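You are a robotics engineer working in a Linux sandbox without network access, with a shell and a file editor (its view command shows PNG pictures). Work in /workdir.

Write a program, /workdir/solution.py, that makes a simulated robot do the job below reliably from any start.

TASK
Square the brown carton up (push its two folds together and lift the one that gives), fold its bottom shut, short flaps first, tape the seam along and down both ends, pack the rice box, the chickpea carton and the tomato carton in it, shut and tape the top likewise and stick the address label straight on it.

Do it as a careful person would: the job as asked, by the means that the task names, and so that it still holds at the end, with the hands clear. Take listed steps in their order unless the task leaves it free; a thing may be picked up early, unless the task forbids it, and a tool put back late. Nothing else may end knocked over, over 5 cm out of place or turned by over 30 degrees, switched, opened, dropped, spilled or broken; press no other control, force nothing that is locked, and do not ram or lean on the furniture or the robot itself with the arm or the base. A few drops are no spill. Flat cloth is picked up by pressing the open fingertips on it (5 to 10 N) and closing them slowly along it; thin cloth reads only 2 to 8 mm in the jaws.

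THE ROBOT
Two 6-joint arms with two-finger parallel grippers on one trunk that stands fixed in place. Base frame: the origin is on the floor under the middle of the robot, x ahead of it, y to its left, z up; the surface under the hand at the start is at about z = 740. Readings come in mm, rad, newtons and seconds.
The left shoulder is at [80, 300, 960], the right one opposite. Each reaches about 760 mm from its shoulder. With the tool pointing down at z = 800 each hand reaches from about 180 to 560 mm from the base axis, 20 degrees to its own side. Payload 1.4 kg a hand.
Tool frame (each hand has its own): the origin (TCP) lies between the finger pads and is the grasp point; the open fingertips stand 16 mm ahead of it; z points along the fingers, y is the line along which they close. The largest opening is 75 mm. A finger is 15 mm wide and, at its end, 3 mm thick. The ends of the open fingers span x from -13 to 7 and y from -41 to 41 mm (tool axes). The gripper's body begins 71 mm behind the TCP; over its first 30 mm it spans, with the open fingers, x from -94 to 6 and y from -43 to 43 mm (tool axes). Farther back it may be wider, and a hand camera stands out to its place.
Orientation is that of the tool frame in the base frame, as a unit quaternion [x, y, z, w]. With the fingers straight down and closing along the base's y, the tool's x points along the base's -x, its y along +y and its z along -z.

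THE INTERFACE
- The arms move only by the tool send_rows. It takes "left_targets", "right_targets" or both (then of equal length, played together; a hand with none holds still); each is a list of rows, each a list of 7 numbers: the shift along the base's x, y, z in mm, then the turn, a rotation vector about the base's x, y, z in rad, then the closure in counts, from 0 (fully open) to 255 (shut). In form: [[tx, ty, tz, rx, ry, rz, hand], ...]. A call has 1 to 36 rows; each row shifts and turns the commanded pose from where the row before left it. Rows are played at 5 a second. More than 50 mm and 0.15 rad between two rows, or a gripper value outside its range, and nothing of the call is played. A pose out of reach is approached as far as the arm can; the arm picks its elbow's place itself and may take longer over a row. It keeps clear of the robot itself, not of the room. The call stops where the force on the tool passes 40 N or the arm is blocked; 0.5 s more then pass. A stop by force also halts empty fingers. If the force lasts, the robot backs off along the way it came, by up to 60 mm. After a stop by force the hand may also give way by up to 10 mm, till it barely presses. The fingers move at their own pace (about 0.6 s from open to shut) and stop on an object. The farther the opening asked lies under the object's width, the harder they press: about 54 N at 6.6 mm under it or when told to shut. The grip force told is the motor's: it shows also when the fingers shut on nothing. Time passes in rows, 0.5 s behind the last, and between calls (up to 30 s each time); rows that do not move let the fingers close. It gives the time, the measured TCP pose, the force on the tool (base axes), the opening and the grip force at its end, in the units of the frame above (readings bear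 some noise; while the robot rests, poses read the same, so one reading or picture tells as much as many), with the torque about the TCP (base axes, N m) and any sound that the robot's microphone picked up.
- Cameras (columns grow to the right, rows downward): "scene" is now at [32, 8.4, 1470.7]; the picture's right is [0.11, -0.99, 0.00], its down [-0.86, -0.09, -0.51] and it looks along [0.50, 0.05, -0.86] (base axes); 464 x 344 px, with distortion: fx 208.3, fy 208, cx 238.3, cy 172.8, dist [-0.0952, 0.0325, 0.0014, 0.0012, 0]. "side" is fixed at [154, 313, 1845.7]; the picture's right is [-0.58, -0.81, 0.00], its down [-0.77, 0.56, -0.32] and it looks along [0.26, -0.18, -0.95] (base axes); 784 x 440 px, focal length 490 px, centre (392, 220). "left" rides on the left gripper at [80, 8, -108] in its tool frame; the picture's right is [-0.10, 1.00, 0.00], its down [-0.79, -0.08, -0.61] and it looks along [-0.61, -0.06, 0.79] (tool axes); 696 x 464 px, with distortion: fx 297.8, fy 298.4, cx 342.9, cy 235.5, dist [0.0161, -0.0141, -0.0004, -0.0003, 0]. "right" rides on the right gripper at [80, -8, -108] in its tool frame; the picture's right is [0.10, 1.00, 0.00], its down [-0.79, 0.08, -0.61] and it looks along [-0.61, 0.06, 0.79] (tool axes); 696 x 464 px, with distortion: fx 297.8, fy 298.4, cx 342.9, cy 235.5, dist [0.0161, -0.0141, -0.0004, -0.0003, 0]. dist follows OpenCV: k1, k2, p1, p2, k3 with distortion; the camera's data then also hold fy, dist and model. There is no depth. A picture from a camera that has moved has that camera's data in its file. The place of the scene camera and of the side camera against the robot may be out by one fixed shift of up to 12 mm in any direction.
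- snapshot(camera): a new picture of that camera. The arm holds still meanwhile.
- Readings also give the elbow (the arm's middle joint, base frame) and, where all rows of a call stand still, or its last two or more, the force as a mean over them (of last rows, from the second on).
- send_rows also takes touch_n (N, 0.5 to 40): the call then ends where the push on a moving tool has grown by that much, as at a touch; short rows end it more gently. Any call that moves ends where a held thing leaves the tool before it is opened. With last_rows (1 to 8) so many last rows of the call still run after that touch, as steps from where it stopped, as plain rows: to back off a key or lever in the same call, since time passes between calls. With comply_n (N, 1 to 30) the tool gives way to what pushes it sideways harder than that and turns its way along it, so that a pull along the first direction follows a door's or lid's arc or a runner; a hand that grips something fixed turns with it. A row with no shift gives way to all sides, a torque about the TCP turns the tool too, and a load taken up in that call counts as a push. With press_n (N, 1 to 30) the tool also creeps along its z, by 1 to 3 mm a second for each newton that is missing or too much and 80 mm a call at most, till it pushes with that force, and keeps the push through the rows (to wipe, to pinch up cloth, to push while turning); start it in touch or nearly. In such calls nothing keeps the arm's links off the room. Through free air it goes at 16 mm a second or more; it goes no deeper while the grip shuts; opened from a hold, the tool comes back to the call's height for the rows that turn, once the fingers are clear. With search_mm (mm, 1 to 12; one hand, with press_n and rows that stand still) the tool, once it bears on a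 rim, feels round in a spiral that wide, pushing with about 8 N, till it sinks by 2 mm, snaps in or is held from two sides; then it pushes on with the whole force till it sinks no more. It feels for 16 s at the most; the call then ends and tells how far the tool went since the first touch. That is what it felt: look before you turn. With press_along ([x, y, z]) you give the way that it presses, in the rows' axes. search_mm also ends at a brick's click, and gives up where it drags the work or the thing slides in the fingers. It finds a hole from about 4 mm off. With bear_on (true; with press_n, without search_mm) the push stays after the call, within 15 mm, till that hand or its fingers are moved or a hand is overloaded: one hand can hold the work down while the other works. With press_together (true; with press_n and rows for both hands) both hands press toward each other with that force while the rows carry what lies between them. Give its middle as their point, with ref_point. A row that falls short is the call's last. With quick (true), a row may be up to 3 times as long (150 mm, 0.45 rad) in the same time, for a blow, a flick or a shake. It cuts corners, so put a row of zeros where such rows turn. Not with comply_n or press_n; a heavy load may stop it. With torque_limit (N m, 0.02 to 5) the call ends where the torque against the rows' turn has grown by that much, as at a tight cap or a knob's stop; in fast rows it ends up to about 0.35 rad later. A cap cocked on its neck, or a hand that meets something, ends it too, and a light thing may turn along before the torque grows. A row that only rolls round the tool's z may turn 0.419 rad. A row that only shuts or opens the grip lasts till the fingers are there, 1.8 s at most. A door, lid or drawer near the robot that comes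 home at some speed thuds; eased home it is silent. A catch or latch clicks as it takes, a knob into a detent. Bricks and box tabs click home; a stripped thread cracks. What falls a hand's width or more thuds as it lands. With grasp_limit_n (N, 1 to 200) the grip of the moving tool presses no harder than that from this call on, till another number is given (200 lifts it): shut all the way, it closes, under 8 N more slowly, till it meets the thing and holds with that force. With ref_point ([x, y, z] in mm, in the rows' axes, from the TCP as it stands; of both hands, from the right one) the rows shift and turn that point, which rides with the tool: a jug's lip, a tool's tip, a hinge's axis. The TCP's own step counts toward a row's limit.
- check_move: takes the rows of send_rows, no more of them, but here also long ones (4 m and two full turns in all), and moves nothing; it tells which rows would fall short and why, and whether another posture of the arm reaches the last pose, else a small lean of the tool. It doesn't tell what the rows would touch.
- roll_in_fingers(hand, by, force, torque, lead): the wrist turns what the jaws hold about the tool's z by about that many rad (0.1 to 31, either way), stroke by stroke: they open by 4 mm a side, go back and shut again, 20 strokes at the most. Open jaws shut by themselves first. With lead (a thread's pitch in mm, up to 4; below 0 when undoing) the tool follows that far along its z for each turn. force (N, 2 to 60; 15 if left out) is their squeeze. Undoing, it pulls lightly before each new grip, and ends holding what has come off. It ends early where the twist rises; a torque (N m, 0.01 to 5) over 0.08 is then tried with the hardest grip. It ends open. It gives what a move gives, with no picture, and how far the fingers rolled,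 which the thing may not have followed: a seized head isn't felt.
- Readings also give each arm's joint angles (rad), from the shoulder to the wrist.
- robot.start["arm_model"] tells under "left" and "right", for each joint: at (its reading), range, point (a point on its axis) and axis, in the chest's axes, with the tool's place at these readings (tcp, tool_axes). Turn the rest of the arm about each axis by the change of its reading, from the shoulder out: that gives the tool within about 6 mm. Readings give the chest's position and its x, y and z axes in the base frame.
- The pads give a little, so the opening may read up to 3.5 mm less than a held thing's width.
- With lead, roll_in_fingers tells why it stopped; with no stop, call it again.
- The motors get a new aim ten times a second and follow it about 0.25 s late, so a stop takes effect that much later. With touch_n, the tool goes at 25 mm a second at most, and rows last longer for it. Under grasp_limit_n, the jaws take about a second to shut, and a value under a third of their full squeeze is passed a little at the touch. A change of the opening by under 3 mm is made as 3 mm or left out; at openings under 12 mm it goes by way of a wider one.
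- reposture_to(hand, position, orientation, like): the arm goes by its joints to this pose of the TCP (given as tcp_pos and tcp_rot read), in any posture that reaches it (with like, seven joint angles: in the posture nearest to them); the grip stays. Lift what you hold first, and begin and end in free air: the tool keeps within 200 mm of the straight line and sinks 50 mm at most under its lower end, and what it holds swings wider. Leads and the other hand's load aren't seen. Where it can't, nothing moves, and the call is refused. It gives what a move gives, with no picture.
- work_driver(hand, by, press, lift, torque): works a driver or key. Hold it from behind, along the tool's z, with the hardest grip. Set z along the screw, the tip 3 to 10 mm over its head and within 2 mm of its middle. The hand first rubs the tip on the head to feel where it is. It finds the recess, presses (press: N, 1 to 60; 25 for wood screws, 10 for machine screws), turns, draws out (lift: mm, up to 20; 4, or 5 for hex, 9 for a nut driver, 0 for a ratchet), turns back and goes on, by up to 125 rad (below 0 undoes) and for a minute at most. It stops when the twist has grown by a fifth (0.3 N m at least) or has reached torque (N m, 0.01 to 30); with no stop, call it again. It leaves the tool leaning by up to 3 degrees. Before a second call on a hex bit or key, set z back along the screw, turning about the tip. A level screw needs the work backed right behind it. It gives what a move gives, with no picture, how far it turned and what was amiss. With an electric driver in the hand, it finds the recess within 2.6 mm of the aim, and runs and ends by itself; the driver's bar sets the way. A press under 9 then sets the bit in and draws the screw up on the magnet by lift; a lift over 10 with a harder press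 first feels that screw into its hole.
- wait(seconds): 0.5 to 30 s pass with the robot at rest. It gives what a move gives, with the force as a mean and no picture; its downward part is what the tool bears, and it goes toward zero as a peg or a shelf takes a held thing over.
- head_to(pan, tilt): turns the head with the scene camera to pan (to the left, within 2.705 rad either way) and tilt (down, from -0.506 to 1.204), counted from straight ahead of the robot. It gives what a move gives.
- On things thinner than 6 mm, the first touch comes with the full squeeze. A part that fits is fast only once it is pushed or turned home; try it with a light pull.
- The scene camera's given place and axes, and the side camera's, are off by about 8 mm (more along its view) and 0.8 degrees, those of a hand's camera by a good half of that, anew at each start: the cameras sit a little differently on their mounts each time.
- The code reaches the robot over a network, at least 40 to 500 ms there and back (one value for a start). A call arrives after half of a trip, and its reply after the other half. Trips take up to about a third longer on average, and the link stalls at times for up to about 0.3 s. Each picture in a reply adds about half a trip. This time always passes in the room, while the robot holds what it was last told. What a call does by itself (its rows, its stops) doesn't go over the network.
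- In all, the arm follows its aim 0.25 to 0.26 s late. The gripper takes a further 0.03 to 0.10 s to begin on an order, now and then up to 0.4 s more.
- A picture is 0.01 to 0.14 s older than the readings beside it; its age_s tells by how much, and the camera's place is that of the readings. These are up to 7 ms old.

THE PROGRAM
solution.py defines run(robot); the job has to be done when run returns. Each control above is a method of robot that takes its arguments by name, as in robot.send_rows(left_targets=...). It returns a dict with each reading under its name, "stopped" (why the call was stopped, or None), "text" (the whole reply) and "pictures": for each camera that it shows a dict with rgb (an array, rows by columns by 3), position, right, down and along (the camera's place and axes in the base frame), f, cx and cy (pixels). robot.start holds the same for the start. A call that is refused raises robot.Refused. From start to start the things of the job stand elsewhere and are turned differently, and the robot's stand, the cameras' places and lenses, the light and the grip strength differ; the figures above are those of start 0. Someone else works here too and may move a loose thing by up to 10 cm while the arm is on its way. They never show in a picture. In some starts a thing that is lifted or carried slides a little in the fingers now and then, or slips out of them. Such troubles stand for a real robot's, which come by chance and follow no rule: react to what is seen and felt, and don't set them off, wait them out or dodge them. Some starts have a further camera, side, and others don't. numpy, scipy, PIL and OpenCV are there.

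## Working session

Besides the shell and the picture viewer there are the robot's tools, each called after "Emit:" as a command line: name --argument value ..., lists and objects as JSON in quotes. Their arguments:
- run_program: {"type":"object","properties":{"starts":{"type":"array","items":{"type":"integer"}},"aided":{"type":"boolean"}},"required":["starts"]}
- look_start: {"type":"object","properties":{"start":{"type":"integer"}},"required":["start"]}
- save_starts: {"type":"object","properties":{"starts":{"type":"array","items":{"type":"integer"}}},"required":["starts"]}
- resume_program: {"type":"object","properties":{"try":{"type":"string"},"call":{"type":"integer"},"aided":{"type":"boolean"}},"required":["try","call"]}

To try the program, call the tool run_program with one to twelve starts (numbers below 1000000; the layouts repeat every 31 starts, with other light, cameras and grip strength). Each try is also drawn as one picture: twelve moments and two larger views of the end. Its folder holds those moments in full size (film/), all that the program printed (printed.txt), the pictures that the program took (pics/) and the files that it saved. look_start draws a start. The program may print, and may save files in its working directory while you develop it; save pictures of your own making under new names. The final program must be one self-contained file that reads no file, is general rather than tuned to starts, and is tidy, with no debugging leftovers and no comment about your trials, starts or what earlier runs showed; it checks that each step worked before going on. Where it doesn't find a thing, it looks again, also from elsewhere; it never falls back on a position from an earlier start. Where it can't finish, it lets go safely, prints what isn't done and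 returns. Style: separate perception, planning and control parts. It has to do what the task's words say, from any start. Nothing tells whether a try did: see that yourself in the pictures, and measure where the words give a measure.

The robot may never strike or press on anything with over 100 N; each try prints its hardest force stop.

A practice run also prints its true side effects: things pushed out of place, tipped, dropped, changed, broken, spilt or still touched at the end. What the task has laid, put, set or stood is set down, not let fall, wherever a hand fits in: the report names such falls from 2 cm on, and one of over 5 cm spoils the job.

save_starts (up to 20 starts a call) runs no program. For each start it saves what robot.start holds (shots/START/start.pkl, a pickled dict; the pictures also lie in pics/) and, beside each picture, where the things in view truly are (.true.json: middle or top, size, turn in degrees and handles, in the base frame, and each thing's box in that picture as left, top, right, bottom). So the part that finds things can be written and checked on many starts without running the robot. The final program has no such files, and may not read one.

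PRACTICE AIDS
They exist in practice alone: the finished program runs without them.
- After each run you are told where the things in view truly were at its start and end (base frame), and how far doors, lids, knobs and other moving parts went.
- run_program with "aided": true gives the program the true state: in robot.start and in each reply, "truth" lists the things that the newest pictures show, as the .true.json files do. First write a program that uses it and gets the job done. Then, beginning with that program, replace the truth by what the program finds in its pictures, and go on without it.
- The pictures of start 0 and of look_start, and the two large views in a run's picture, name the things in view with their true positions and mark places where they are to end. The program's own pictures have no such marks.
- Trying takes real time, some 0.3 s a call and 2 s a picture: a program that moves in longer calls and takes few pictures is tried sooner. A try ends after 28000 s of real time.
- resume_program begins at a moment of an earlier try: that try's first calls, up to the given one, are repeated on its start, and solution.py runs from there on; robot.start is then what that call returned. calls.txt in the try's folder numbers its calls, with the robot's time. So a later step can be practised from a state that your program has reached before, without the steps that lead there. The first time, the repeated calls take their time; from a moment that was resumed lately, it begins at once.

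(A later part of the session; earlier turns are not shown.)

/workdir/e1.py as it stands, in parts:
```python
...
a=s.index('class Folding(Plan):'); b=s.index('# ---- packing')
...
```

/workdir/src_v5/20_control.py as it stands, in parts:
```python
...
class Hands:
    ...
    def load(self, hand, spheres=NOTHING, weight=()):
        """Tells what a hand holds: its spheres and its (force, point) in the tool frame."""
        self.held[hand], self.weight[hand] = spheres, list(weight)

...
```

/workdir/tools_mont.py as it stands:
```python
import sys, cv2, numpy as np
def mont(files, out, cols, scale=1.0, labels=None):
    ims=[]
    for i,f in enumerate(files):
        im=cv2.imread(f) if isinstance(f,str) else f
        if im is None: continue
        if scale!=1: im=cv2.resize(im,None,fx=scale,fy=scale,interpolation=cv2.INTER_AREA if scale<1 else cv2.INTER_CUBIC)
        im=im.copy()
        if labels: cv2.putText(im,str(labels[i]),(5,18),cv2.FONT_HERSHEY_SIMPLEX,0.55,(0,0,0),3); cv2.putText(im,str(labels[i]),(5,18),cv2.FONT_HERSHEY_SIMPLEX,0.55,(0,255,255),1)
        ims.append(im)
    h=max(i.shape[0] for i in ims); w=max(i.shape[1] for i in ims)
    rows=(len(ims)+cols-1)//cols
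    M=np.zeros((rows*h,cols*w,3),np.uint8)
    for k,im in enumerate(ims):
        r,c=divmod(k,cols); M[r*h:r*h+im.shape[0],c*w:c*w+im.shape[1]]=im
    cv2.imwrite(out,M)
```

```bash
cd /workdir; sed -n 331,677p src/30_job.py
```

```text
        if room.carton.tip == 180:
            self.transfer(lambda: Carrying(room, self.turning.upright))

    # ---- flaps

    def arrived(self, hand, pose, what):
        if self.hands.pose(hand)[0][2] > pose[0][2] + 20:
            raise Failure("a %s flap did not go down" % what)

    def fold_short(self):
        H, room = self.hands, self.room
        paths = self.approach(lambda: Creasing(room, np.linspace(-22, 152, 11))).paths
        H.play(paths, speed=80)
        for hand in HANDS:
            self.arrived(hand, paths[hand][-1], "short")
            H.go(hand, *short_flap_path(hand, room.carton, Creasing.HOME), speed=60, rest=1)
            self.eyes.peek()  # DEV
            H.go(hand, paths[hand][-1], speed=80)
        H.play({h: paths[h][-2:3:-2] + [raised(paths[h][2], 50)] for h in HANDS}, speed=120)
        H.settle(*HANDS)
        self.confirm(room.carton.but(short=Carton.CREASED))

    def fold_long(self):
        room = self.room
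        if max(room.carton.long) == 0:
            self.bring_for(Closing, Taping.PLACES, 0.6)
        self.rest(*HANDS)
        for away in (-1, 1):
            if room.carton.long[away > 0] == 0:
                self.bend(away)
            if room.carton.long[away > 0] < Carton.FOLDED:
                plan = self.approach(lambda: Folding(room, away))
                self.hands.go("left", plan.paths["left"][1], *plan.arc, speed=70)
                self.crease(plan)

    def bend(self, away):
        H, plan = self.hands, self.approach(lambda: Bending(self.room, away))
        H.go("left", plan.at(0), speed=60, rest=1)
        width = H.grip("left", 0, rest=4, grasp_limit_n=200)
        self.eyes.peek()  # DEV
        if width > 8:
            H.grip("left", plan.opening)
            H.go("left", plan.at(0, 55), speed=80)
            raise Failure("a long flap is not between the fingers")
        H.go("left", *[plan.at(angle) for angle in plan.ANGLES], speed=50, rest=2)
        self.eyes.peek()  # DEV
        H.go("left", plan.at(58), plan.at(Carton.BENT), speed=60)
        H.grip("left", 36)
        H.go("left", plan.at(Carton.BENT, 55), speed=80)
        H.settle("left")
        self.rest("left")
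        self.confirm(plan.carton.with_long_flap(away, Carton.BENT), plan.carton)

    def crease(self, plan):
        """Presses a long flap home and lets it go."""
        H, pose = self.hands, plan.arc[-1][:2]
        H.bear("left", pose, 10)
        self.eyes.peek()  # DEV
        self.arrived("left", pose, "long")
        if H.pose("left")[0][2] < pose[0][2] - 22:
            raise Failure("a long flap is not under the fingertips")
        H.go("left", pose, raised(pose, 75), speed=120)
        H.settle("left")
        self.rest(*HANDS)
        self.confirm(plan.carton.with_long_flap(plan.away, Carton.FOLDED))

    def spread(self):
        H, room = self.hands, self.room
        if room.carton.short == 0:
            self.bring_for(Filling, Filling.PLACES, 0.6)
        paths = self.approach(lambda: Spreading(room)).paths
        H.play(paths, speed=90, rest=1)
        H.play({h: [raised(paths[h][-2], 20), raised(paths[h][-3], 70)] for h in HANDS}, speed=120)
        H.settle(*HANDS)
        before, room.carton = room.carton, room.carton.but(short=Carton.SPREAD)
        self.rest(*HANDS)
        self.confirm(room.carton, before)

    def shut_top(self):
        if self.room.carton.long[0] == 0:
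            self.fold_over_items()
        self.fold_long()

    def fold_over_items(self):
        """The items leave room to crease the left short flap only; the right one is held till a long flap covers it."""
        H, room = self.hands, self.room
        paths = self.approach(lambda: Creasing(room, np.linspace(-65, 85, 9), 28)).paths
        c = room.carton
        hold, deep = short_flap_path("right", c, [97], 28)[0], short_flap_path("left", c, (100, 118, 135, 152) + Creasing.HOME)
        plan = Folding(room.imagined(c.but(short=Carton.CREASED)), -1, 0, -25, hold).checked()
        H.play(paths, speed=90)
        H.go("right", hold, speed=50)
        H.bear("right", hold, 15)
        self.arrived("right", hold, "short")
        H.go("left", *deep, speed=70, rest=2)
        self.eyes.peek()  # DEV
        H.go("left", *deep[::-1], raised(short_flap_path("left", c, [60])[0], 70), speed=120)
        H.settle("left")
        room.carton = plan.carton
        H.move("left", plan.paths["left"][0])
        H.go("left", plan.paths["left"][1], speed=70)
        H.play({"left": plan.arc[:4], "right": plan.against(H.goal["right"], 15)[:4]}, speed=70)
        self.eyes.peek()  # DEV
        H.go("right", hold, (hold[0] - hold[1][:, 2] * 140, hold[1]), speed=140)
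        H.settle("right")
        H.go("left", *plan.arc[4:], speed=70)
        self.crease(plan)

    # ---- packing

    def pack(self, name):
        H, room, hand = self.hands, self.room, HAND_FOR[name]
        if name in self.packing and self.packed(name):
            return
        self.ready(name, working_grasps(room, name))
        self.confirm()
        self.packing[name] = self.pick(name, lambda: Packing(room, name)).choice
        way = Packing.way(room, name, *self.packing[name])
        H.move(hand, way[0])
        if self.eyes.carton_moved():
            raise Failure("the carton is no longer where it was")
        H.go(hand, *way[1:-1], speed=110)
        self.set_down(hand, way[-1], H.opening(hand) + 8)
        H.go(hand, *way[-2:0:-1], speed=120)
        H.settle(hand)
        if not self.packed(name):
            raise Failure("the %s is not in the carton" % name)

    def packed(self, name):
        """Looks into the carton for an item."""
        hand, c = HAND_FOR[name], self.room.carton
        self.hands.move(hand, Packing.way(self.room, name, *self.packing[name])[1])
        share = self.eyes.share(hand, COLOUR_OF[name], c.inside().corners())
        print('   share', name, round(share, 3))  # DEV
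        self.rest(hand)
        if share > 0.03:
            self.room.poses.pop(name, None)
        return share > 0.03

    # ---- tape and label

    def tape(self):
        H, room = self.hands, self.room
        self.bring_for(Taping, Taping.PLACES, 0.5)
        self.rest(*HANDS)
        self.ready(GUN, [TAPING_GRASP])
        self.confirm()
        self.pick(GUN, lambda: Taking(room, GUN, TAPING_GRASP))
        strip = Strip(H, self.eyes, Taping(room).checked())
        strip.run()
        self.put("right", self.holding["right"][2])
        self.rest("right")
        self.eyes.find(GUN)
        self.confirm(room.carton, room.carton.untaped())
        if self.eyes.taped_share() < 0.9:
            raise Failure("the tape does not cover the seam")

    def take_label(self, plan):
        H = self.hands
        H.set_opening("left", 26)
        H.move("left", plan.taking(self.room.poses[FEEDER], 60, 30))
        label = self.eyes.close_up("left", FEEDER)
        if label is None:
            raise Failure("the label is not before the hand")
        H.go("left", plan.taking(label, 35), speed=80, rest=1)
        H.settle("left")
        label = self.eyes.close_up("left", FEEDER) or label
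        for back in (0, 5, 9):
            H.go("left", plan.taking(label, back), speed=50, rest=1)
            if H.grip("left", 0, grasp_limit_n=20) < 2:
                break
            H.grip("left", 26)
        H.go("left", plan.taking(label, back, 25), speed=30)
        H.go("left", plan.taking(label, back, 90), speed=60)
        if self.eyes.share("left", "white", FEEDER_PARTS[1].moved(label).corners()) > 0.5:
            H.grip("left", 26)
            raise Failure("the label has not come off")

    def label(self):
        H, room = self.hands, self.room
        self.confirm()
        if self.eyes.find_label() is not None:
            return
        self.eyes.find(FEEDER)
        plan = Labelling(room).checked()
        self.take_label(plan)
        H.move("left", plan.laying(100))
        H.go("left", plan.laying(70, -13), speed=60, rest=1)
        H.settle("left")
        H.picture("scene")  # DEV
        H.go("left", *[plan.laying(z, -13 * min(z / 48, 1) ** 2) for z in (60, 45, 30, 15, 6)], speed=40)
        H.picture("scene")  # DEV
        H.set_opening("right", 0)
        H.move("right", raised(plan.pressing(-35, 0), 40))
        level = self.touch_down("right", plan.pressing(-35, 0))
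        H.go("right", pressed(raised(plan.pressing(-35, 0), level), 5), speed=40)
        H.grip("left", 14)
        H.go("left", plan.laying(8, 30), speed=20)
        H.go("left", plan.laying(40, 80), speed=80)
        self.rest("left")
        H.picture("scene")  # DEV
        for spot in ((-42, 22), (-42, -22), (0, -22), (0, 22), (42, 22), (42, -22)):
            H.shift("right", EZ * 22, speed=100)
            H.go("right", raised(plan.pressing(*spot), level + 12), speed=100)
            H.go("right", raised(plan.pressing(*spot), level - 12), touch_n=4)
            H.goal["right"] = H.pose("right")
        H.shift("right", EZ * 50, speed=100)
        self.rest("right")
        self.confirm()
        if self.eyes.find_label() is None:
            raise Failure("the label is not on the carton")


class Strip:
    """Lays one strip of tape with the gun that the right hand holds."""
    RIGHT_WALL, TOP, LEFT_WALL = (7.0, 0), (0, 9.0), (-7.0, 0)  # the roller's push to the left and down

    def __init__(self, hands, eyes, plan):
        self.hands, self.eyes, self.plan = hands, eyes, plan

    def run(self):
        H = self.hands
        self.begin()
        try:
            self.first_half()
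            self.second_half()
        except Failure:
            H.settle("right")
            H.go("right", self.plan.off(H.pose("right")), speed=120)
            raise
        self.cut()

    def roll(self, *steps, **options):
        self.hands.go("right", *[self.plan.at(*step) for step in steps], **options)
        roller(self, self.plan)  # DEV
        if "snap" in self.hands.heard():
            raise Failure("the tape has parted")

    def miss(self, along, height):
        return self.plan.roller(self.hands.pose("right")) - vec(along, 0, height)

    def correct(self, axis, along, height):
        """Corrects the roller's readings on one axis by the place where it is known to touch; gives by how much."""
        miss = self.miss(along, height)
        self.plan.offset[axis] += miss[axis]
        if abs(self.plan.offset[axis] - self.plan.USUAL_OFFSET[axis]) > 33 or np.linalg.norm(miss) > 42:
            raise Failure("the roller is not on the carton")
        return abs(miss[axis])

    def feel(self, axis, step):
        """Pushes the roller against the carton till it stays where it is expected."""
        for _ in range(3):
            self.roll(step, speed=30, rest=1)
            if self.correct(axis, *step[:2]) < 8:
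                return
        raise Failure("the carton gives way to the roller")

    def line_up(self):
        """Corrects the roller's readings across the seam by where it is seen."""
        plan = self.plan
        along, across, height = plan.roller(self.hands.pose("right"))
        seen = self.eyes.find_roller(plan.carton, plan.carton.point(along, across, plan.carton.rim + height))
        if seen is not None:
            plan.offset[1] += across - seen

    def begin(self):
        """Finds the roller's height on the table, holds the long flaps down and sets the roller in line with the seam."""
        H, plan = self.hands, self.plan
        along, height, nose = plan.beside
        H.move("right", plan.at(along, height + 60, nose)[:2])
        self.roll((along, height + 18, nose), speed=80, rest=1)
        H.settle("right")
        self.roll((along, height - 35, nose), touch_n=4)
        self.correct(2, along, height)
        self.line_up()
        self.roll((along, height + 30, nose), (-plan.WALL - 45, 10, nose), speed=100)
        H.set_opening("left", 75)
        H.move("left", plan.on_seam(80, 56))
        H.go("left", plan.on_seam(48, 47), *[pressed(plan.on_seam(z, tilt), force) for z, tilt, force in
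                                             ((25, 42, 4), (2, 40, 10))], speed=50)
        H.bear("left", plan.on_seam(0, 40), 16)
        self.roll((-plan.WALL - 22, 0, nose), speed=80, rest=1)
        self.line_up()

    def lay(self, start, end, speed):
        """Rolls from one place to another, and once more and harder if the tape is not heard to run."""
        for harder in (1.0, 1.4):
            first, last = ((*step[:3], np.multiply(step[3], harder)) for step in (start, end))
            self.roll(first, last, speed=speed, rest=1)
            if "rip" in self.hands.heard():
                return
        print('   NO RIP')  # DEV

    def first_half(self):
        H, plan, r = self.hands, self.plan, ROLLER_RADIUS
        wall, tail, nose, corner = -plan.WALL, -plan.TAIL, plan.FIRST_NOSE, -Carton.END + 15
        self.roll((wall - 22, 0, nose), (wall - 22, tail, nose), speed=80, rest=1)
        self.roll((wall + 6, tail, nose), speed=30)
        self.feel(0, (wall, tail, nose, self.RIGHT_WALL))
        self.lay((wall, tail, nose, self.RIGHT_WALL), (wall, -12, nose, self.RIGHT_WALL), 22)
        self.roll((wall, -6, nose, (4, 0)), (wall, -2, nose, (1, 0)), speed=30)
        for height in (r + 12, r + 24):
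            self.roll((wall - 2, height, nose), (corner - 8, height - 2, nose), speed=40, rest=1)
            if self.miss(corner - 8, height)[0] > -9:
                break
        self.feel(2, (corner, r, nose, self.TOP))
        self.line_up()
        self.lay((corner, r, nose, self.TOP), self.stop(0), 40)
        self.eyes.peek()  # DEV
        H.go("left", plan.on_seam(5, 40), plan.on_seam(60, 50), speed=100)
        H.settle("left")
        H.room.carton = plan.carton.taped()
        H.move("left", REST["left"])

    def stop(self, k):
        along, nose = self.plan.stops[k]
        return along, ROLLER_RADIUS, nose, self.TOP

    def second_half(self):
        H, plan, r = self.hands, self.plan, ROLLER_RADIUS
        end, wall, level = Carton.END, plan.WALL, plan.level
        self.roll(self.stop(1), speed=60)
        for k in range(1, len(plan.stops)):
            if k > 1:
                self.lay(self.stop(k - 1), self.stop(k), 50)
            self.feel(2, self.stop(k))
            self.line_up()
        H.set_opening("left", 0)
        H.move("left", raised(plan.hold, 35))
        H.go("left", plan.hold, pressed(plan.hold, 15), speed=50, rest=1)
        self.roll((end - 6, r, level, self.TOP), speed=30)
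        self.roll((end - 4, r, level, (0, 1)), (wall + 10, r + 2, level), (wall + 12, -22, level - 6), speed=40)
        self.roll((wall - 6, -22, level - 6), speed=30)
        self.feel(0, (wall, -22, level - 6, self.LEFT_WALL))
        self.lay((wall, -12, level - 4, self.LEFT_WALL), (wall, -plan.TAIL, level - 16, self.LEFT_WALL), 22)
        self.roll((wall + 10, -plan.TAIL, level - 16), speed=40)
        H.go("left", plan.hold, raised(plan.hold, 35), speed=100)
        H.settle("left")
        H.move("left", REST["left"])

    def cut(self):
        """Drawn away from the wall, the tape parts at the blade."""
        wall, tail = self.plan.WALL, self.plan.TAIL
        self.hands.go("right", *[self.plan.at(*step) for step in (
            (wall + 20, -tail, 50), (wall + 60, 20 - tail, 35), (wall + 60, 70, 20))], speed=120)
        print('   cut:', self.hands.heard())  # DEV
        self.hands.settle("right")
```

```bash
cd /workdir; cat dev.py; cat dry.py dryall.sh ov.sh lg.sh
```

```text
# ---- development hooks
import pickle, os, sys
np.set_printoptions(precision=1, suppress=True, linewidth=200)
DEV = dict(n=0, truth={}, last_truth={}, log=[])
_LOG = None
_print = print
def print(*a, **k):
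    global _LOG
    if _LOG is None: _LOG = open('log.txt', 'w')
    _print(*a, **k, file=_LOG, flush=True)
def _trace(s, part):
    DEV['n'] += 1
    o = s.read
    extra = [l for l in o['text'].split('\n') if not l.startswith(('stops so far', 'clock', 'left_', 'right_', 'chest', 'head pan')) and 'joints allow' not in l]
    out = '%3d t%5.1f' % (DEV['n'], o['clock'])
    for h in part:
        p, R = s.pose(h)
        out += ' | %s %s e%s r%s F%s o%.1f' % (h[0], np.round(s.aim[h][0]).astype(int), p - s.aim[h][0], np.round(np.degrees(rotvec(R @ s.aim[h][1].T))).astype(int), np.round(s.force(h)).astype(int), s.opening(h))
    print(out.replace('  ', ' ').replace('[ ', '['), _short(' ; '.join(extra))[:300])
    DEV['log'].append((DEV['n'], {k: v for k, v in o.items() if k not in ('pictures', 'text')}, dict(s.aim), dict(s.closure)))
    if not DRY: pickle.dump(DEV['log'], open('reads.pkl', 'wb'))
def _seen(s, camera, reply):
    DEV['n'] += 1
    for t in reply.get('truth', []) or []:
        DEV['truth'][t['name']] = t
    DEV['last_truth'] = {t['name']: t for t in reply.get('truth', []) or []}
    pic = reply['pictures'][camera]
    if DRY: return
    cv2.imwrite('p%03d_%s.jpg' % (DEV['n'], camera), pic['rgb'][:, :, ::-1] if camera in ('scene', 'side') else pic['rgb'][::-1, ::-1, ::-1], [1, 92])
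    pickle.dump(dict(pic=pic, truth=DEV['last_truth'], tag=DEV.pop('tag', {}), room=room_state(s.room), held=dict(s.held), read={k: v for k, v in s.read.items() if k not in ('pictures', 'text', 'arm_model')}), open('p%03d_%s.pkl' % (DEV['n'], camera), 'wb'))
    print('%3d picture %s' % (DEV['n'], camera))
Hands.trace = _trace
Hands.seen = _seen
def _short(t):
    import re
    t = re.sub(r'stopped in row (\d+) \((\w)\w+ hand\): the force on the tool changed by as much.*?tool got', r'TOUCH\1\2', t)
    t = t.replace(' (the readings are from after the stop); the commanded pose is now the measured one', '').replace('the force on the tool passed its limit at', 'FORCE')
    return t.replace(' hand out of reach, approached as far as the arm can', ' OUT').replace(' (1 is at the shoulder)', '')
DRY = 'dry' in os.getcwd()
if DRY: Strip.correct = lambda *a: 0; Hands.span = lambda s: 250; Job.arrived = lambda *a: None; Hands.bear = lambda s, h, p, f: s.go(h, p); Hands.heard = lambda s: 'rip'; Squaring.span = lambda *a: 0
LOCAL = {'': ('centre', (0, 0, -86.75)), ' back wall': ('centre', (0, 0, 86.75)), ' left wall': ('centre', (121.75, 0, 0)), ' right wall': ('centre', (-121.75, 0, 0))}
for _e, _k in ((' top flap', -1), (' bottom flap', 1)):
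    LOCAL.update({' front' + _e: ('pivot', (0, 50.5 * _k, -86.75)), ' back' + _e: ('pivot', (0, 50.5 * _k, 86.75)), ' left' + _e: ('pivot', (121.75, 47 * _k, 0)), ' right' + _e: ('pivot', (-121.75, 47 * _k, 0))})
def true_carton(T, c):
    """the carton c moved to where the truth has it; and the worst misfit"""
    pairs = []
    for n, (key, loc) in LOCAL.items():
        t = T.get('brown carton' + n)
        if t is None: continue
        loc = np.array(loc, float)
        if c.flat:
            k = (loc[2] + 86.75) / 173.5; loc = vec(np.clip(loc[0], -120, 120) - 170 * k, loc[1], 0)
        pairs.append((loc, np.array(t[key])))
        if 'front' in n or 'back' in n:
            if 'flap' in n: a = np.array(t['axis']); a = a * np.sign(a @ c.left); pairs += [(loc + EX * k, np.array(t[key]) + a * k) for k in (-120, 120)]
    if len(pairs) < 2: return None, 0
    A = np.array([turn(EX, c.tip) @ a for a, b in pairs]); B = np.array([b for a, b in pairs])
    a, b = A - A.mean(0), B - B.mean(0)
    psi = np.degrees(np.arctan2(np.sum(a[:, 0] * b[:, 1] - a[:, 1] * b[:, 0]), np.sum(a[:, :2] * b[:, :2])))
    R = turn(EZ, psi); new = c.but(xy=B.mean(0) - R @ A.mean(0), psi=psi)
    return new, np.abs(new.centre + A @ R.T - B).max()
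def angles(T):
    return ' '.join('%s=%d' % (''.join(w[0] for w in n.split()[2:]), t['now']) for n, t in sorted(T.items()) if 'now' in t)
EDGES = np.array([(545,368,235),(552,356,228),(528,469,284),(583,406,332),(570,358,288),(659,227,276),(680,339,320),(583,266,280),(649,341,324),(689,317,300),(538,325,228),(592,394,268),(608,245,296),(734,218,378),(542,345,276),(584,454,284),(577,229,228),(618,220,270),(504,272,288),(570,258,272),(658,221,268),(635,267,268),(674,339,336),(639,257,304),(606,314,270),(520,308,240),(564,332,232),(571,268,276),(669,275,328),(620,358,328),(629,171,284)])
TNAME = {GUN: 'red tape gun', FEEDER: 'address label'}
def _count(s): DEV['n'] += 1
def _told(s, name, x, *a):
    t = DEV['last_truth'].get(TNAME.get(name, name)); err = ''
    if t: err = 'ERR %s %d' % (vec(x[0], x[1], x[3]) - t['centre'], wrap(x[2] - t['yaw'], 180 if name in ITEMS else 360))
    print('   saw', name[:4], np.round(x[:3]).astype(int), [round(float(v), 2) for v in a if np.isscalar(v)], err)
def _told_carton(s, c, x, score, mean, found):
    DEV['fits'] = DEV.get('fits', []) + [(c, x, score, mean, found)]
def _report(s, kind, result):
    T = DEV['last_truth']; fits = DEV.pop('fits', []); c = max(fits, key=lambda f: f[2])[0]
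    new, miss = true_carton(T, c) if T else (None, 0)
    print('   %s=%s tip %d' % (kind, result, c.tip), c.centre[:2], '%.1f' % c.psi, 'skew %d' % c.skew if c.skew else '', c.long if max(c.long) else '', ' '.join('(%d %.2f %.2f)' % f[2:] for f in fits),
          'ERR %s %.1f miss %d' % ((c.centre - new.centre)[:2], c.psi - new.psi, miss) if new else '', angles(T))
    return result
_find_carton, _carton_moved = Eyes.find_carton, Eyes.carton_moved
Eyes.find_carton = lambda s, *a: _report(s, 'C', _find_carton(s, *a))
Eyes.carton_moved = lambda s: _report(s, 'moved', _carton_moved(s))
def _told_roller(s, carton, place, contrast):
    T = DEV['last_truth']; tr = true_roller(s.hands, carton, T) if T else None; new = true_carton(T, carton)[0] if T else None
    print('     ROLLER seen', carton.offsets(place), round(float(contrast), 2), 'true', tr, 'carton off', new and carton.offsets(new.centre)[:2], new and round(new.psi - carton.psi, 1))
def _peek(s):
    s.scene(); T = DEV['last_truth']
    if T:
        new, miss = true_carton(T, s.room.carton)
        print('   peek', new and s.room.carton.offsets(new.centre)[:2], new and round(new.psi - s.room.carton.psi, 1), 'tilt', T.get('brown carton', {}).get('tilt'), angles(T))
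Eyes.count, Eyes.told, Eyes.told_carton, Eyes.told_roller, Eyes.peek = _count, _told, _told_carton, _told_roller, _peek
class DryEyes:
    def __init__(s, H, room): s.H, s.room, s.mounts, s.labelled = H, room, {}, False
    def check_hand(s, hand): pass
    def survey(s):
        T = {t['name']: t for t in s.H.robot.start['truth']}; room = s.room
        for n in list(ITEMS) + [GUN, FEEDER]: t = T[TNAME.get(n, n)]; room.poses[n] = np.array(t['centre']), turn(EZ, t['yaw'])
        room.carton = true_carton(T, Carton((0, 0), 90, flat=True))[0]
        room.edge = float(min(EDGES, key=lambda e: np.linalg.norm(room.poses[FEEDER][0][:2] - e[:2]))[2])
        print('   edge', room.edge)
    def find(s, n): pass
    def close_up(s, hand, n):
        s.H.robot.width = 0 if n == FEEDER else 2 * s.room.parts(n)[0].half[1] - 1
        return s.room.poses[n]
    def share(s, hand, colour, solid): return 0.2
    def find_carton(s, *states):
        if states: s.room.carton = states[0]
        return 0
    def carton_moved(s): return False
    def find_roller(s, *a): return None
    def taped_share(s): return 1.0
    def find_label(s):
        was, s.labelled = s.labelled, True
        return 1 if was else None
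    def peek(s): pass
def true_roller(H, c, T):
    g = compose(H.pose('right'), inverse(TAPING_GRASP)); t = T.get('red tape gun')
    if not t or 'handles' not in t: return None
    d = unit(np.array(t['handles'][0]) - t['centre']); d0 = unit(g[1] @ vec(-93.2, -17.6, 0)); Rt = Rot.from_rotvec(np.cross(d0, d)).as_matrix() @ g[1]
    return (true_carton(T, c)[0] or c).offsets(np.array(t['centre']) + Rt @ ROLLER)
def roller(strip, plan):
    if not DRY: print('     roller', plan.roller(strip.hands.pose('right')), 'off', plan.offset)
if DRY: Eyes = DryEyes
def room_state(room):
    return dict(vars(room), carton=room.carton and {k: getattr(room.carton, k) for k in ('centre', 'psi', 'tip', 'flat', 'shut', 'short', 'long', 'skew')})
def load_room(room, st):
    vars(room).update(st); c = st['carton'] and dict(st['carton'])
    room.carton = c and Carton(c.pop('centre'), **c)
    return room
def mark(J, k, label=''):
    st = dict(k=k, hands={k: v for k, v in vars(J.hands).items() if k not in ('robot', 'room', 'read')}, room=room_state(J.room), holding=J.holding, gun_home=J.gun_home, packing=J.packing,
              workplace=J.workplace and (J.workplace.flat.centre, J.workplace.keep_clear, J.workplace.flat.psi), truth=DEV['truth'], eyes={k: v for k, v in vars(J.eyes).items() if k not in ('H', 'hands', 'room')})
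    pickle.dump(st, open('state%03d.pkl' % DEV['n'], 'wb')); print('=== MARK', DEV['n'], 'step', k, label, 't', round(J.hands.read['clock']))
def resume(robot, run, call):
    import glob
    J = Job(robot); d = glob.glob('/workdir/runs/%s*' % run)[0]; st = pickle.load(open(d + '/state%03d.pkl' % call, 'rb'))
    vars(J.hands).update(st['hands']); load_room(J.room, st['room']); J.holding, J.gun_home, DEV['truth'] = st['holding'], st['gun_home'], st['truth']; vars(J.eyes).update(st['eyes']); J.packing = st['packing']
    if st['workplace']: J.workplace = Workplace.__new__(Workplace); J.workplace.flat = Carton(st['workplace'][0], st['workplace'][2], flat=True); J.workplace.keep_clear = st['workplace'][1]; f = J.workplace.flat; m = f.centre + f.left * Squaring.OUTSIDE; J.workplace.side = Carton(m, f.psi, skew=18); J.workplace.standing = f.but(flat=False, tip=90, xy=(min(m[0], max(435, J.room.edge + 92)), m[1]))
    DEV['log'] = [x for x in pickle.load(open(d + '/reads.pkl', 'rb')) if x[0] <= call]; DEV['n'] = call
    return J, st['k']
def steps(J, first=0, last=99, tries=3):
    for k, (name, step) in list(enumerate(J.steps() + [('gun back', J.return_gun)]))[first:last + 1]:
        mark(J, k, name); J.persist(step, tries)
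    mark(J, k + 1, 'end')
def run(robot):
    import traceback
    try: exp(robot)
    except BaseException: print('!!! ' + traceback.format_exc()[-700:])
# kinematic dry run of solution.py
import sys,os,pickle,json,glob,numpy as np
src=open('/workdir/solution.py').read()
D='/tmp/dry'+sys.argv[1]; os.makedirs(D,exist_ok=True); os.chdir(D)
G={'__name__':'sol'}; exec(compile(src,'solution.py','exec'),G)
Rot=G['Rot']; Box=G['Box']; turn=G['turn']; EZ=G['EZ']; vec=G['vec']
def truth(i):
    T={}
    for f in glob.glob(f'/workdir/shots/{i}/pics/*.true.json'):
        for t in json.load(open(f))['things']: T[t['name']]=t
    return T
class Fake:
    class Refused(Exception): pass
    def __init__(s,i,state=None):
        s.start=pickle.load(open(f'/workdir/shots/{i}/start.pkl','rb')); s.T=truth(i); s.start['truth']=list(s.T.values())
        if 'red tape gun' not in s.T or 'brown carton' not in s.T:
            o=truth(20 if i!=29 else i)
            if 'red tape gun' not in s.T: s.T['red tape gun']=dict(o['red tape gun'],centre=[520,-260,769.]); s.start['truth']=list(s.T.values())
        if state: s.start.update(state)
        for o in os.environ.get('OBS','').split():
            n,v=o.split(':'); v=[float(x) for x in v.split(',')]
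            for k,t in s.T.items():
                if n in k: t['centre'][:2]=v[:2]; t['yaw']=v[2]
        s.o={k:v for k,v in s.start.items() if k not in('pictures',)}; s.n=0; s.floor={}
        s.M={h:G['ArmModel'](h) for h in G['HANDS']}; T=s.T
        s.obs={n[:4]:Box(T[n]['centre'],T[n]['size'],T[n]['yaw']) for n in('rice box','chickpea carton','tomato carton')}
        l=T['address label']; Rl=turn(EZ,l['yaw']); s.obs['feeder']=Box(np.array(l['centre'])+Rl[:,1]*26-EZ*38,[120,118,75],l['yaw'])
        if 'red tape gun' in T:
            g=T['red tape gun']; Rg=turn(EZ,g['yaw']); gc=np.array(g['centre'])
            s.obs['roll']=Box(gc+Rg@vec(36,7.5,0),[100,100,58],Rg); s.obs['handle']=Box(gc+Rg@vec(-89,-17,0),[128,24,36],Rg)
        s.obs['table']=Box([800,0,640],[1100,2000,200],0); s.obs['beam']=Box([0,0,835],[260,900,80],0)
    def pose(s,h): return np.array(s.o[h+'_tcp_pos']),Rot.from_quat(s.o[h+'_tcp_rot']).as_matrix()
    def send_rows(s,left_targets=None,right_targets=None,**k):
        s.n+=1; rows={h:r for h,r in(('left',left_targets),('right',right_targets)) if r}; worst={}; s.o['stopped']=None; s.o['text']=''
        for i in range(len(next(iter(rows.values())))):
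            sp={}
            for h in G['HANDS']:
                p,R=s.pose(h)
                if h in rows:
                    r=rows[h][i]; assert np.linalg.norm(r[:3])<=50 and np.linalg.norm(r[3:6])<=0.15 or k.get('quick')
                    r=np.array(r); ref=s.pose('right')[0]+k['ref_point'] if 'ref_point' in k and i==0 and h=='left' else locals().get('ref')
                    if 'ref_point' in k: p=ref+Rot.from_rotvec(r[3:6]).as_matrix()@(p-ref); ref=ref+(r[:3] if h=='right' else 0)
                    p=p+r[:3]; R=Rot.from_rotvec(r[3:6]).as_matrix()@R
                    want=75*(1-r[6]/255)
                    if 'grasp_limit_n' in k: s.floor[h]=s.width if i==0 else s.floor[h]; s.width=0
                    elif want>0: s.floor[h]=0
                    s.o[h+'_opening']=max(want,s.floor.get(h,0))
                sp[h]=G['spheres_at'](h,[(p,R)],s.o[h+'_opening'])[0]
                if h in rows:
                    low=np.min(sp[h][:,2]-sp[h][:,3])-740
                    if 'touch_n' in k and low<0 and r[2]<0: p=p-EZ*low; s.o['stopped']='touch'; sp[h]=G['spheres_at'](h,[(p,R)],s.o[h+'_opening'])[0]
                    s.o[h+'_tcp_pos']=list(p); s.o[h+'_tcp_rot']=list(Rot.from_matrix(R).as_quat())
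                    q,m=s.M[h].solve(p,R)
                    if m<0.03 and m<worst.get(h+' REACH',(9,))[0]: worst[h+' REACH']=(round(m,2),i,np.round(q,2).tolist(),np.round(p).tolist())
                    for n,b in list(s.obs.items())[3:4]+list(s.obs.items())[-2:]:
                        c=G['clearance'](sp[h],[b])
                        if c<(-1 if n=='table' else 5) and c<worst.get(h+' '+n,(99,))[0]: worst[h+' '+n]=(round(c),i)
            g=G['gap_between'](sp['left'],sp['right'])
            if g<15 and g<worst.get('hands',(99,))[0]: worst['hands']=(round(g),i)
            if s.o['stopped']: break
        s.o['clock']+=0.2*i+0.7
        if worst: print(s.n,str(worst).replace('np.float64',''))
        return dict(s.o)
    def snapshot(s,camera):
        s.n+=1; return dict(truth=list(s.T.values()),pictures={camera:s.start['pictures'][camera]},text='',stopped=None)
    def __getattr__(s,n):
        def f(**k): s.n+=1; return dict(s.o)
        return f
state=None
if len(sys.argv)>3:
    state=[x for x in pickle.load(open(glob.glob('/workdir/runs/%s*'%sys.argv[2])[0]+'/reads.pkl','rb')) if x[0]<=int(sys.argv[3])][-1][1]
r=Fake(int(sys.argv[1]),state); G['run'](r); print('calls',r.n,'t',r.o['clock']); os.system(os.environ.get('F',"grep -v -e '^ *[0-9]* t' -e picture -e 'bbf' -e '^ *$' -e '^        ' -e span -e level log.txt"))
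#!/bin/bash
cd /workdir
one(){ OMP_NUM_THREADS=1 OPENBLAS_NUM_THREADS=1 python3 dry.py $1 > /tmp/dryout_$1.txt 2>&1; }
export -f one
echo ${@:-$(seq 0 30)} | tr ' ' '\n' | xargs -P2 -I{} bash -c 'one {}'
for i in ${@:-$(seq 0 30)}; do python3 - $i <<'P'
import sys,re
t=open('/tmp/dryout_%s.txt'%sys.argv[1]).read()
low=[f'{a}{b}' for a,b in re.findall(r'plan (\w+) (-?[\d.]+)',t) if float(b)<0.4]
last=re.findall(r'step (\d+)',t)
print(sys.argv[1],'step',last[-1:] ,re.findall(r'edge (\d+)',t),re.findall(r'workplace (\[.*?\])',t),'moves',t.count('Moving'),low,re.findall(r'!!! (\w+\(.*\))\n',t)[:1] or (t[-200:] if '!!!' in t or 'Error' in t else ''),[l[:70] for l in t.split('\n') if re.match(r'\d+ \{',l) and not re.match(r"\d+ \{'(left|right) table': \(-[0-9],",l) and 'REACH\': ((0.0' not in l and '((-0.01), 1,' not in l])
P
done
#!/bin/bash
# overview of a run's log: ov.sh 056_start95 [from-step [to-step]]
d=$(ls -d /workdir/runs/$1* | head -1)
awk -v a=${2:-0} -v b=${3:-99} '/^=== MARK/{k=$5} k>=a&&k<=b' $d/log.txt | grep -v -E "picture|^ *[0-9]+ t *[0-9]|roller|^  File|^    [a-z~^]*[ ~^]*$" | sed -E 's/ +/ /g; s/=== MARK/\n#/; s/(bbf|fbf|lbf|rbf|btf|ftf|ltf|rtf)=-?[0-2]\b ?//g; s/bw=[0-9]+ ?//; s/ carton tip/C/; s/ tilt 0//; s/ plan / /' | tr '\n' '|' | sed 's/||#/\n#/g' | cut -c1-${4:-700}; echo
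#!/bin/bash
d=$(ls -d /workdir/runs/${1:-}* | tail -1); grep -v "picture" $d/log.txt | cut -c1-${2:-230}
```

```bash
cd /workdir; for s in 124 126; do echo == $s; awk '/^=== MARK/{k=$5} k==6' runs/069_start$s/log.txt | grep -v picture | tail -42 | head -32 | cut -c1-190; done
```

```text
== 124
     ROLLER seen [70.1  1.5 12. ] 1.35 true [70.3 -0.8 10.9] carton off [-3.4 -0.9] -0.8
208 t404.1 | r [377 196 939] e[1.5 -3.5 2.6] r[-12 -1  0] F[1 0 5] o21.9 heard: rip
     roller [105.9   1.    9.7] off [ 14.4  -9.  -17.9]
209 t405.1 | r [377 196 939] e[1.5 -3.6 3.1] r[-12 -1  0] F[2 -1 4] o21.9 
     roller [105.9   1.2   9.6] off [ 14.4  -9.  -17.9]
     ROLLER seen [123.9   1.2  12. ] 1.08 true [121.1   0.4  10.6] carton off [-0.4 -0.7] -0.8
211 t412.5 | l [493 -131 974] e[-1.4 -0.1 2.3] r[0 0 0] F[2 -3 1] o0.0 
212 t415.7 | l [459 -102 884] e[31.9 -26.1 46.8] r[-7 -11 -1] F[-2 1 15] o0.0 
213 t416.8 | r [375 204 936] e[0. -2.5 -5. ] r[-1 0 0] F[-1 -1 -4] o21.9 
     roller [123.    1.8 -34. ] off [ 14.4  -9.  -20.2]
214 t419.2 | r [370 231 934] e[0.7 -3.3 -5.4] r[-1 0 1] F[0 -1 -4] o21.9 
     roller [143.    2.2 -10.5] off [ 14.4  -9.  -20.2]
215 t420.4 | r [374 213 934] e[0.9 -3. -8.2] r[-1 0 0] F[1 3 -6] o21.9 
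     roller [125.2   1.9 -12.8] off [ 14.4  -9.  -20.2]
216 t421.8 | r [375 202 932] e[0.3 -2.3 -5.4] r[0 0 1] F[0 -1 -3] o21.9 
     roller [114.5 -16.2  -7.2] off [ 14.4  -9.  -20.2]
217 t423.4 | r [379 181 931] e[-1.9 6.9 -7.4] r[0 0 4] F[-1 6 -6] o21.9 heard: rip
     roller [122.8  -6.5  -7.7] off [ -6.6  -9.  -20.2]
218 t424.9 | r [381 168 931] e[-2.2 13. -7.3] r[-1 0 5] F[-3 9 -5] o21.9 
     roller [128.6  -1.3  -7. ] off [-19.3  -9.  -20.2]
219 t426.9 | r [384 151 924] e[-3. 19.4 -5.2] r[0 0 7] F[-2 10 -4] o21.9 
     roller [129.1   4.7 -37.9] off [-26.2  -9.  -20.2]
220 t429.1 | r [385 144 922] e[-1.8 18. -3.9] r[-1 0 7] F[-3 9 -3] o21.9 
     roller [118.2  -4.1 -28.6] off [-26.2  -9.  -20.2]
   NO RIP
221 t430.7 | r [380 179 928] e[-0.2 -4.1 -5.7] r[-1 0 0] F[-1 -1 -4] o21.9 
     roller [139.4  -0.1 -50.9] off [-26.2  -9.  -20.2]
222 t432.5 | l [493 -131 974] e[-0.7 -0.3 -3.2] r[0 0 0] F[-1 2 -1] o0.0 
223 t438.6 | l [230 520 990] e[4.1 0.3 2. ] r[0 0 0] F[0 1 0] o0.0 
224 t441.7 | r [398  87 1176] e[-1.1 -2.8 -10.5] r[-2 0 0] F[0 0 -5] o21.9 
   cut: 
225 t449.8 | r [279 -585 854] e[-4.8 -2.2 -2.9] r[-1 2 1] F[0 1 -4] o21.9 heard: snap
== 126
     roller [11.3 -0.2 12. ] off [-1.   0.   3.2]
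187 t412.7 | r [470  55 1064] e[0.8 -6.1 5.3] r[-7 0 0] F[0 -1 3] o22.0 
     roller [11.4 -0.2 12. ] off [-1.   0.   3.2]
     ROLLER seen [ 5.4 -1.7 12. ] 1.2 true [ 8.  1. 12.] carton off [-3.6 -4.2] 0.2
189 t416.1 | r [466 130 1025] e[-1. -6.4 4.5] r[-9 0 0] F[0 -2 3] o22.0 heard: rip
     roller [59.3 -1.8 10.4] off [-1.   1.5  3.2]
190 t417.4 | r [466 130 1025] e[-1. -6.4 4.5] r[-9 0 0] F[0 -2 4] o22.0 
     roller [59.3 -1.8 10.4] off [-1.   1.5  3.2]
     ROLLER seen [53.3 -0.3 12. ] 1.22 true [56.3  3.3 10.7] carton off [-3.1 -4.3] 0.1
192 t420.6 | r [459 192 977] e[-0.7 -4.1 5.2] r[-11  0  0] F[-1 -2 4] o22.0 heard: rip, rip
     roller [106.9  -1.6  11.5] off [-1.   0.   1.6]
193 t421.8 | r [459 192 977] e[-0.7 -4.1 5.2] r[-11  0  0] F[0 -1 4] o22.0 
     roller [106.9  -1.6  11.5] off [-1.   0.   1.6]
     ROLLER seen [102.4  -0.1  12. ] 1.23 true [104.7   2.9  12.4] carton off [-3.1 -4.4] 0.0
195 t430.2 | l [530 -128 974] e[-2.3 -2.8 2.5] r[0 0 0] F[-1 2 0] o0.0 
196 t433.6 | l [495 -95 880] e[38.7 -31.6 60.1] r[-9 -13 -2] F[-3 2 21] o0.0 
197 t434.8 | r [457 199 976] e[0.2 -2.3 4.7] r[-12  0  0] F[0 -3 4] o22.0 
     roller [116.5   0.5  11.4] off [-1.  -1.5  1. ]
198 t437.5 | r [455 223 976] e[0.1 0.2 -5.9] r[0 1 1] F[-1 -2 -4] o22.0 
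     roller [145.8   2.1 -12.2] off [-1.  -1.5  1. ]
199 t438.9 | r [456 205 976] e[-2.3 6.4 -5.4] r[0 1 3] F[0 7 -4] o22.0 heard: rip
     roller [134.8   6.8 -13.8] off [-1.  -1.5  1. ]
200 t440.5 | r [457 193 973] e[-2. 14.5 -4.6] r[3 0 5] F[-2 3 -4] o22.0 
     roller [128.7  -1.8  -9.2] off [-1.  -1.5  1. ]
201 t442.9 | r [458 172 964] e[-3.6 20.5 -3.7] r[4 0 6] F[-2 10 -5] o22.0 heard: rip
     roller [129.6  -0.1 -43.7] off [-7.8 -1.5  1. ]
202 t444.4 | r [457 201 968] e[-1.6 -0. -4.4] r[0 1 1] F[1 3 -5] o22.0 
     roller [143.1   0.7 -50.3] off [-7.8 -1.5  1. ]
203 t446.4 | l [530 -128 974] e[1.6 0.6 -2. ] r[0 0 0] F[-3 3 -1] o0.0 
204 t453.0 | l [230 520 990] e[0.7 2.3 -1.1] r[0 0 0] F[0 1 0] o0.0 
205 t455.9 | r [463 116 1198] e[0.7 0.8 -8.4] r[-3 1 1] F[0 0 -5] o22.0 heard: snap
   cut:  snap
```

```bash
cd /workdir; cat show.py; cat > t65.py <<'E'
import pickle,cv2,numpy as np,sys
L=[('069_start126',225),('069_start126',239),('069_start126',253),('069_start126',261),('069_start124',245),('069_start124',259),('069_start124',276),('069_start148',82),('069_start148',95),('069_start148',98)]
ims=[]
for r,n in L:
    d=pickle.load(open(f'runs/{r}/p{n:03d}_scene.pkl','rb')); im=d['pic']['rgb'][70:210,150:330,::-1]
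    im=cv2.resize(im,None,fx=2,fy=2,interpolation=cv2.INTER_CUBIC); cv2.putText(im,f'{r[-3:]}:{n}',(4,16),0,0.5,(0,255,255),1); ims.append(im)
while len(ims)%4: ims.append(ims[0]*0)
cv2.imwrite('v/a.png',np.vstack([np.hstack(ims[i:i+4]) for i in range(0,len(ims),4)]))
E
python3 t65.py
```

```text
import sys,glob,os,re
from tools_mont import *
# usage: show.py run cols scale pattern...
run=sys.argv[1]
d=sorted(glob.glob('/workdir/runs/*'),key=lambda s:s)[-1] if run=='last' else glob.glob('/workdir/runs/%s*'%run)[0]
cols=int(sys.argv[2]); sc=float(sys.argv[3]); fs=[]
for p in sys.argv[4:]:
    if p.isdigit(): fs+=sorted(glob.glob(d+'/p%03d_*.jpg'%int(p)))
    elif re.fullmatch(r'\d+-\d+',p):
        a,b=map(int,p.split('-')); fs+=[f for f in sorted(glob.glob(d+'/p*_*.jpg')) if a<=int(os.path.basename(f)[1:4])<=b]
    else: fs+=sorted(glob.glob(d+'/'+p))
mont(fs,'/workdir/v/a.png',cols,sc,[os.path.basename(f)[:-4] for f in fs]); print(d,len(fs))
```

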